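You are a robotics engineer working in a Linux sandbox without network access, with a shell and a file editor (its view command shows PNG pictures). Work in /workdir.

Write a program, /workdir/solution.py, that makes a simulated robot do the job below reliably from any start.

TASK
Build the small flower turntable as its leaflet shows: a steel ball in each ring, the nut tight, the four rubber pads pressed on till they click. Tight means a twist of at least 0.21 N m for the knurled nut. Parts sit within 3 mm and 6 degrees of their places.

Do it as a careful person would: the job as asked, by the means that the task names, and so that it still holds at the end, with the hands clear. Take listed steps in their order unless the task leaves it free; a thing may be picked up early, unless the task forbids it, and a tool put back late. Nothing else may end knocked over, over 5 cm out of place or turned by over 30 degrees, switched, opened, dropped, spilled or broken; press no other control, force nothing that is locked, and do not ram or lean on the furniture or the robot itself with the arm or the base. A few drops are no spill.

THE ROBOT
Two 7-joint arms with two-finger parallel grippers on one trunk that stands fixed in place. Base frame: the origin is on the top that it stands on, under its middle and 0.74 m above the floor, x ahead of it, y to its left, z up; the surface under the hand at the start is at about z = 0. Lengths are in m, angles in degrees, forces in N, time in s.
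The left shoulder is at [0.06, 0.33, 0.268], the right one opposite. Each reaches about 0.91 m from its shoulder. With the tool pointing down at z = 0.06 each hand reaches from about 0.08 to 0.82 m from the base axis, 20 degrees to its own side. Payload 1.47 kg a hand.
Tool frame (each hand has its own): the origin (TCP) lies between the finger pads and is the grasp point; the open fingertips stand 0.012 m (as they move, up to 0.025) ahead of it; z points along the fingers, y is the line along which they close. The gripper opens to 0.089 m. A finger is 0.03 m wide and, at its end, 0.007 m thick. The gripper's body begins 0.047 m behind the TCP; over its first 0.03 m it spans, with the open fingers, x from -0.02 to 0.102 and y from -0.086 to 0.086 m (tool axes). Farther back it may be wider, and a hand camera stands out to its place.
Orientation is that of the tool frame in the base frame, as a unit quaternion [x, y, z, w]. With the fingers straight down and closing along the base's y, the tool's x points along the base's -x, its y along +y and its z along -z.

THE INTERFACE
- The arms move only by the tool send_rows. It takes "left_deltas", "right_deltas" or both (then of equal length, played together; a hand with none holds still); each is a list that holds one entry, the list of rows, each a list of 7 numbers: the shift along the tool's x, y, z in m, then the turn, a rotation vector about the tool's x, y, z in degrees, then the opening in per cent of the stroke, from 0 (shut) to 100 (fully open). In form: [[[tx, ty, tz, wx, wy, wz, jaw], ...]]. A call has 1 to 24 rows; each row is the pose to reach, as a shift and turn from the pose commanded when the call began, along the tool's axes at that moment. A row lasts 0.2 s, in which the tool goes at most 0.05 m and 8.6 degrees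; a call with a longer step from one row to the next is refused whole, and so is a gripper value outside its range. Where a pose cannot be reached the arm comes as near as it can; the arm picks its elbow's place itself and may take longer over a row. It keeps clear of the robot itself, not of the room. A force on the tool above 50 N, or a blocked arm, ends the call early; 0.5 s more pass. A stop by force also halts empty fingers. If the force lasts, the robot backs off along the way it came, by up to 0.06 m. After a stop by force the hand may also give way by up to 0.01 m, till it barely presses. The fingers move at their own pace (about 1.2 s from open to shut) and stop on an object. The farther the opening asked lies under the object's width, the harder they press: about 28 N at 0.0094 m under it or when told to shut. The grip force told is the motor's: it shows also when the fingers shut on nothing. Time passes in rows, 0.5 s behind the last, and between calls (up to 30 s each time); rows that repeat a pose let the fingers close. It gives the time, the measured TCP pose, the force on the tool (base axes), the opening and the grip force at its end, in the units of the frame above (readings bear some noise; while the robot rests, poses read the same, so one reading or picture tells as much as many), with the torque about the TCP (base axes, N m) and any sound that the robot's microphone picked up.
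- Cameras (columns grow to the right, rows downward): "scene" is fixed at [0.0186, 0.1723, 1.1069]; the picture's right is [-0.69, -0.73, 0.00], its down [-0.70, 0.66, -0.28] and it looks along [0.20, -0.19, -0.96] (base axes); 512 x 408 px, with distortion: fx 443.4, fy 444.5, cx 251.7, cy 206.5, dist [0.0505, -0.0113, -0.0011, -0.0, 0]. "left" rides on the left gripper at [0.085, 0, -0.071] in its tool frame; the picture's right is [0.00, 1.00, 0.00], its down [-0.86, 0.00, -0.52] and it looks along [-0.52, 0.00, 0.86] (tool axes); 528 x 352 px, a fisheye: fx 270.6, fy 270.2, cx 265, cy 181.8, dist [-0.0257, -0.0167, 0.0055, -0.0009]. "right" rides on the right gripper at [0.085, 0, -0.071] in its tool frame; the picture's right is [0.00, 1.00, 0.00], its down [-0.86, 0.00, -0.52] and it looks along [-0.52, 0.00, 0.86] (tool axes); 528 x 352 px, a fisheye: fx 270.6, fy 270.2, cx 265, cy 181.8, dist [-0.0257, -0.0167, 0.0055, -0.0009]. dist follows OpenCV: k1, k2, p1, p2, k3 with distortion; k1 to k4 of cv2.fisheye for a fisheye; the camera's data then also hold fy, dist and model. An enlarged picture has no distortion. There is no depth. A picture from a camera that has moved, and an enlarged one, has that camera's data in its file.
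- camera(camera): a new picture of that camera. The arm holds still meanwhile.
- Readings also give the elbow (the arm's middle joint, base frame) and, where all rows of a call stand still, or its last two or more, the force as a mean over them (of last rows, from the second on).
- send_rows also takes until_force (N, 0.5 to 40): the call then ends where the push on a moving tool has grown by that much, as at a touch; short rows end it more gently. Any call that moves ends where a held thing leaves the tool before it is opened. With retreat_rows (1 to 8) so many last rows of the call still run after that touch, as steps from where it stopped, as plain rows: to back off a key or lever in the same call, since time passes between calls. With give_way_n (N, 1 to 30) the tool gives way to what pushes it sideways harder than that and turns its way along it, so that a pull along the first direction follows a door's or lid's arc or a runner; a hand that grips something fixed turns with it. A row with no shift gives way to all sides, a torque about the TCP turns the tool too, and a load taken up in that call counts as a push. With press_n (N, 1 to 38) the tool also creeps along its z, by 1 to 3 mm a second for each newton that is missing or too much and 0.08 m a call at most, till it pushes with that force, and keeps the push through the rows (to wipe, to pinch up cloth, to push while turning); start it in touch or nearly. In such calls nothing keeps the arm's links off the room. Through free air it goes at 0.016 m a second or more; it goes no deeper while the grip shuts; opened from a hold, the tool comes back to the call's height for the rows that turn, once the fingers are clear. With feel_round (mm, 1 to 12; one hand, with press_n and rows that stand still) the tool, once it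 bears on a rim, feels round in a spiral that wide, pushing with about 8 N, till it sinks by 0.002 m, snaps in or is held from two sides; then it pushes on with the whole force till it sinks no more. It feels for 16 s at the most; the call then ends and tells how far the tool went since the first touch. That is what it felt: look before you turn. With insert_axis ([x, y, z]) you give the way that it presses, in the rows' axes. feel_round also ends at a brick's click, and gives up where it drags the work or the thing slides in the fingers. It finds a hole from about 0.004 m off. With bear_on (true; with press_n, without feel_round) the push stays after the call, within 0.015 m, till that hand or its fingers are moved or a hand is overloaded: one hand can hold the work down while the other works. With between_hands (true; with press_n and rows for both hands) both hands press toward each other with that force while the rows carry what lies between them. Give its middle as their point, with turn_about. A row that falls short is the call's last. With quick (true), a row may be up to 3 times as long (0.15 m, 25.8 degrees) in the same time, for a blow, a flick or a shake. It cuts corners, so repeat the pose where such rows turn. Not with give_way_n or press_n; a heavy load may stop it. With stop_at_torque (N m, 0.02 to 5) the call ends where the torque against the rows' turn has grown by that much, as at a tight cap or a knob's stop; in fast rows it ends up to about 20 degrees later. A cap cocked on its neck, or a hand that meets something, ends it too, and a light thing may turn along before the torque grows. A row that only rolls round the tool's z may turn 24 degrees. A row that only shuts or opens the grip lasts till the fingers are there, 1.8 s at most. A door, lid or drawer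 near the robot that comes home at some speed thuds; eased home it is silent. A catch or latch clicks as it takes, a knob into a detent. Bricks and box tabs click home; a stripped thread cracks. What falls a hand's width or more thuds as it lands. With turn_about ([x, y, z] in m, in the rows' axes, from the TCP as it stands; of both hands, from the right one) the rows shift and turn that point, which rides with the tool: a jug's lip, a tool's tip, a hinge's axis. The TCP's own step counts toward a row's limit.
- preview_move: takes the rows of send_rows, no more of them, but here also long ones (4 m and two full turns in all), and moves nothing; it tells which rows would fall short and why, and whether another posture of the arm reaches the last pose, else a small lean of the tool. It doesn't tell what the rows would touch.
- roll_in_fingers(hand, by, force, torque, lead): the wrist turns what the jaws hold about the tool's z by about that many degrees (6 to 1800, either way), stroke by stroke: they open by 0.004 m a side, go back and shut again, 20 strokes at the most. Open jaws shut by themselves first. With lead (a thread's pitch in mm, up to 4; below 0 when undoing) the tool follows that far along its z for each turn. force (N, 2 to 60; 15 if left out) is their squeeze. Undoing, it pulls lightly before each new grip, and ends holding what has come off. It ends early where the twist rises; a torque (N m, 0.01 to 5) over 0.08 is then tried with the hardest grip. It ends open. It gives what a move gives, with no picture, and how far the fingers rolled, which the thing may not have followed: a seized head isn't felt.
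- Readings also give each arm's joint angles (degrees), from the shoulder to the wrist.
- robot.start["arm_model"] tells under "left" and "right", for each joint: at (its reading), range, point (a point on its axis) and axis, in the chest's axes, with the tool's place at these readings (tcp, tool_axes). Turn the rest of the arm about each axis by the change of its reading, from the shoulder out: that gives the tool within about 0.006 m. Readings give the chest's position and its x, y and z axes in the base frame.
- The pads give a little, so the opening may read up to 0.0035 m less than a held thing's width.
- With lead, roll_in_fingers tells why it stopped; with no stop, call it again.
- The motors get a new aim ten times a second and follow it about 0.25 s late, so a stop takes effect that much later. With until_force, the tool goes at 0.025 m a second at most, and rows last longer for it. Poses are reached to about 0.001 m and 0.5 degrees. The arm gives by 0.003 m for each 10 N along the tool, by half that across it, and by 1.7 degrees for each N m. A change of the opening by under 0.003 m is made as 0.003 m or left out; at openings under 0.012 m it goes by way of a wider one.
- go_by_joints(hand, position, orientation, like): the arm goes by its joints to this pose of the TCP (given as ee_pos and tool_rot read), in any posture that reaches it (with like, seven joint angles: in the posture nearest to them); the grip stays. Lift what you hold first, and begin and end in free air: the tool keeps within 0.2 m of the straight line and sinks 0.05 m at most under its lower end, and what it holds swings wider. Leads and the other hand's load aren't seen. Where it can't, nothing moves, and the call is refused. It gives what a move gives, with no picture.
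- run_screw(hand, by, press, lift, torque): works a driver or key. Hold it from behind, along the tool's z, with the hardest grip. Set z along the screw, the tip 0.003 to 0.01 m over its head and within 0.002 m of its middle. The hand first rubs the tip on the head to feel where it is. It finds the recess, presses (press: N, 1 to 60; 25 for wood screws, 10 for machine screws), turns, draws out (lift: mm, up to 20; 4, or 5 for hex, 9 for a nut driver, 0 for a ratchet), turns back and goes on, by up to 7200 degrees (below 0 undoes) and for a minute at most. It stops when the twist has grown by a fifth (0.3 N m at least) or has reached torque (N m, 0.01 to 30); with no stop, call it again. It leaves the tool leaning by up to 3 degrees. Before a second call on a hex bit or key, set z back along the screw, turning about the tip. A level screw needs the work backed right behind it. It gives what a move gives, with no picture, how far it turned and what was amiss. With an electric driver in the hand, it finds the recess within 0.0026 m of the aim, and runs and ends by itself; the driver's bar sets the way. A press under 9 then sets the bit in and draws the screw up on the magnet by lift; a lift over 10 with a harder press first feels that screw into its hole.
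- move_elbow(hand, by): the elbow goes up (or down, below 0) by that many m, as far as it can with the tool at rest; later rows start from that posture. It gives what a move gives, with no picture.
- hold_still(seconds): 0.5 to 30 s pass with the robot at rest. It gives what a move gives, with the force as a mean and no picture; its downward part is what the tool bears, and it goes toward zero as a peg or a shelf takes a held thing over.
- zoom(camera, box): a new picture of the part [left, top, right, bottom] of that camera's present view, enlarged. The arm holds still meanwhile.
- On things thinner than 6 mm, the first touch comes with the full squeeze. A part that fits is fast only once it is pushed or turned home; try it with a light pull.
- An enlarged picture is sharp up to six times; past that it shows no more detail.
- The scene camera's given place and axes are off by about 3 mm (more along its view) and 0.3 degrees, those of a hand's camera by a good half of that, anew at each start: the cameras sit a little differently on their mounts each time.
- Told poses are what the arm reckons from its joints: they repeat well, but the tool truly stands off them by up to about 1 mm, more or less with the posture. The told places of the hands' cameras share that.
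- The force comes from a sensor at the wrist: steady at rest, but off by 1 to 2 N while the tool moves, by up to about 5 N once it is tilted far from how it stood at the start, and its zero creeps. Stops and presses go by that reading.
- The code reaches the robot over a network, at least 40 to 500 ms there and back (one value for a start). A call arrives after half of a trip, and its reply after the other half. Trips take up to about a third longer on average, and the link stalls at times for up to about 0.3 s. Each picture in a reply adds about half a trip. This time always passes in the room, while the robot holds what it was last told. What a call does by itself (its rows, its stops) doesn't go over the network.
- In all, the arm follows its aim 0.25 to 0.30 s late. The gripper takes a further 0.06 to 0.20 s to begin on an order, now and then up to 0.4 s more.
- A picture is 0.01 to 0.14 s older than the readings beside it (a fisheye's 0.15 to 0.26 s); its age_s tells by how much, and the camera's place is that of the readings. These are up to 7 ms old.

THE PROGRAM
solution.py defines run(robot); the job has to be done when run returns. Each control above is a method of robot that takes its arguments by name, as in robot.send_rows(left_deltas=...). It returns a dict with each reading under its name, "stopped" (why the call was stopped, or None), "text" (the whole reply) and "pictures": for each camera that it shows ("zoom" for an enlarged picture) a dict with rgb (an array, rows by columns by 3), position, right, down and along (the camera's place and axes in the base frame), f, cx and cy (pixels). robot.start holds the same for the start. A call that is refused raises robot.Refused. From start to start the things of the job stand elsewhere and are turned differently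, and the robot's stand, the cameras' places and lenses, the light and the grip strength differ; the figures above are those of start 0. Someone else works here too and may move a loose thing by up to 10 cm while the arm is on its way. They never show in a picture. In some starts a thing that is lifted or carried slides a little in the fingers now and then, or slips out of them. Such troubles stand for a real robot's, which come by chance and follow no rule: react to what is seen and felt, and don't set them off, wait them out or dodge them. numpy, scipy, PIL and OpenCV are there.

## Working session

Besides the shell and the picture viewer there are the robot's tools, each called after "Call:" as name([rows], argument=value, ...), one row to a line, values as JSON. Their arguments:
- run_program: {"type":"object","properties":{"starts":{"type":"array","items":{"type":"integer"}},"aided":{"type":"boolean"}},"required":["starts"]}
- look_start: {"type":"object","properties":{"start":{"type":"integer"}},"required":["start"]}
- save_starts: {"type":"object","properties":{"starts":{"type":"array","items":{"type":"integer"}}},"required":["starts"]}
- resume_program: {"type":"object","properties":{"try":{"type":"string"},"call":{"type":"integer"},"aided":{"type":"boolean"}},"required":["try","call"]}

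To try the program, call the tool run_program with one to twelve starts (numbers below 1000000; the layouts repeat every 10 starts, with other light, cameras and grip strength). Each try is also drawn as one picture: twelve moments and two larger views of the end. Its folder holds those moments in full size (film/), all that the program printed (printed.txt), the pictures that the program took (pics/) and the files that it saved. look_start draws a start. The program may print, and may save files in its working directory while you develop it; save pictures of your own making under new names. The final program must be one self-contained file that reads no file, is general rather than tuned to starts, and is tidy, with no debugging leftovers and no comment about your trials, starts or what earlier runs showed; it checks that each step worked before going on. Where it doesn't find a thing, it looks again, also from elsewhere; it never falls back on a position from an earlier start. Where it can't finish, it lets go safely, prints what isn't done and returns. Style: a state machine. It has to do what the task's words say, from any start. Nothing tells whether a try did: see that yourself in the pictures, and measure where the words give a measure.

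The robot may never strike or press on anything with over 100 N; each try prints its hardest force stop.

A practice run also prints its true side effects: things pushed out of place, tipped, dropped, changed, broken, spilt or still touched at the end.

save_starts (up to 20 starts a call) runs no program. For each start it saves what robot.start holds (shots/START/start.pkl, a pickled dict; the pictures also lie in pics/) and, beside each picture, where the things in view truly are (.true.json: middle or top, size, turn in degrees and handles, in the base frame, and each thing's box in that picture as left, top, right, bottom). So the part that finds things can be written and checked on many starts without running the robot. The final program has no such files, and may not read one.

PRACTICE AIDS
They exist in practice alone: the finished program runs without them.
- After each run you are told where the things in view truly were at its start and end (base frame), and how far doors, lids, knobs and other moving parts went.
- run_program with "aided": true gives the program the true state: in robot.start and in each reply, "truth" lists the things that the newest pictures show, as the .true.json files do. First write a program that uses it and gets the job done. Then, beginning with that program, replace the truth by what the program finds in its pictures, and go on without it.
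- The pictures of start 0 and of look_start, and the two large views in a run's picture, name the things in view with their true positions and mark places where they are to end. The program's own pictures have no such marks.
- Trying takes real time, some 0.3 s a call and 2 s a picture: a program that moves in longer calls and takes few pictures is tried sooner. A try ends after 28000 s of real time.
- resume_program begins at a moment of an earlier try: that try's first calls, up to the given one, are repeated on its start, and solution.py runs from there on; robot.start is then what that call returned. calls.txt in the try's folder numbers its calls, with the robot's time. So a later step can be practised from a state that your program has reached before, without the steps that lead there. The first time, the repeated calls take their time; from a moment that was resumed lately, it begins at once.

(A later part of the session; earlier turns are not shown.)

View /tmp/m.png

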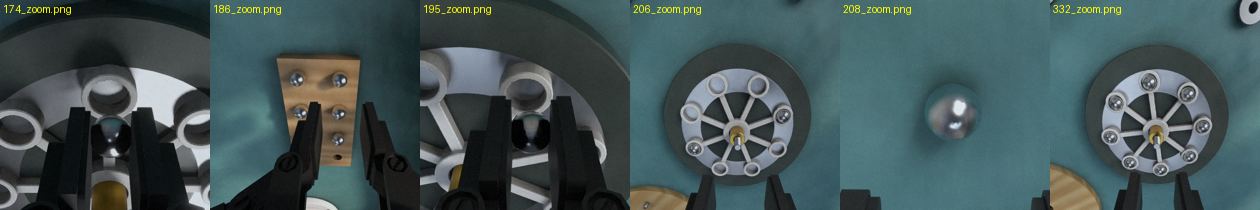

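View /workdir/runs/064_start119/film.png

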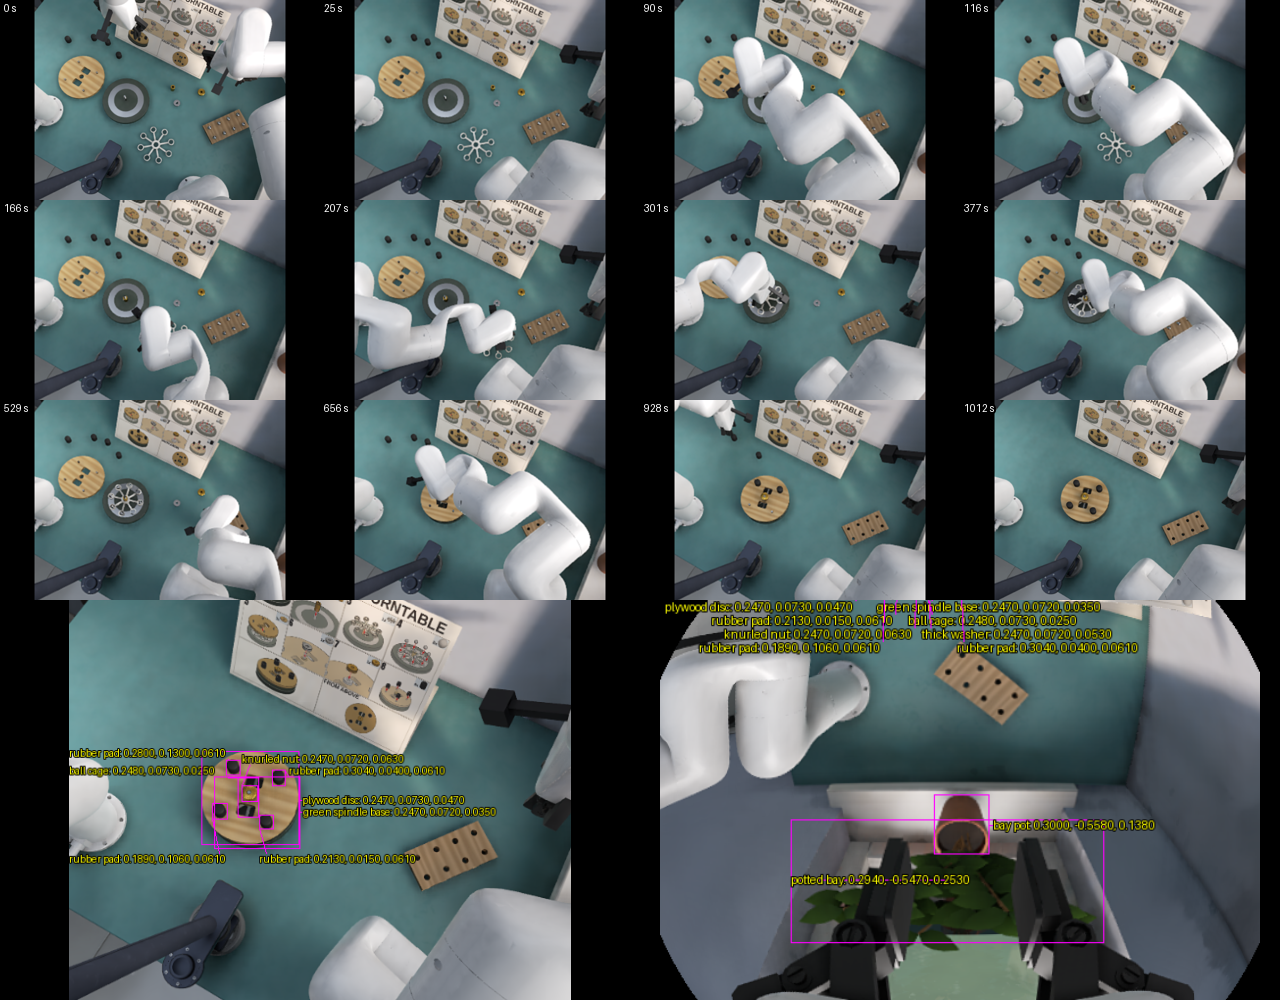

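```bash
cd /workdir; md5sum solution.py runs/064_start124/solution.py; grep -c -i -E "open\(|pickle|truth|imwrite|debug|start [0-9]" solution.py; tail -4 solution.py
```

```text
dc2d17147a87e0d7a4a5db7cfe126a76  solution.py
dc2d17147a87e0d7a4a5db7cfe126a76  runs/064_start124/solution.py
0


def run(robot):
    Job(robot).run()
```

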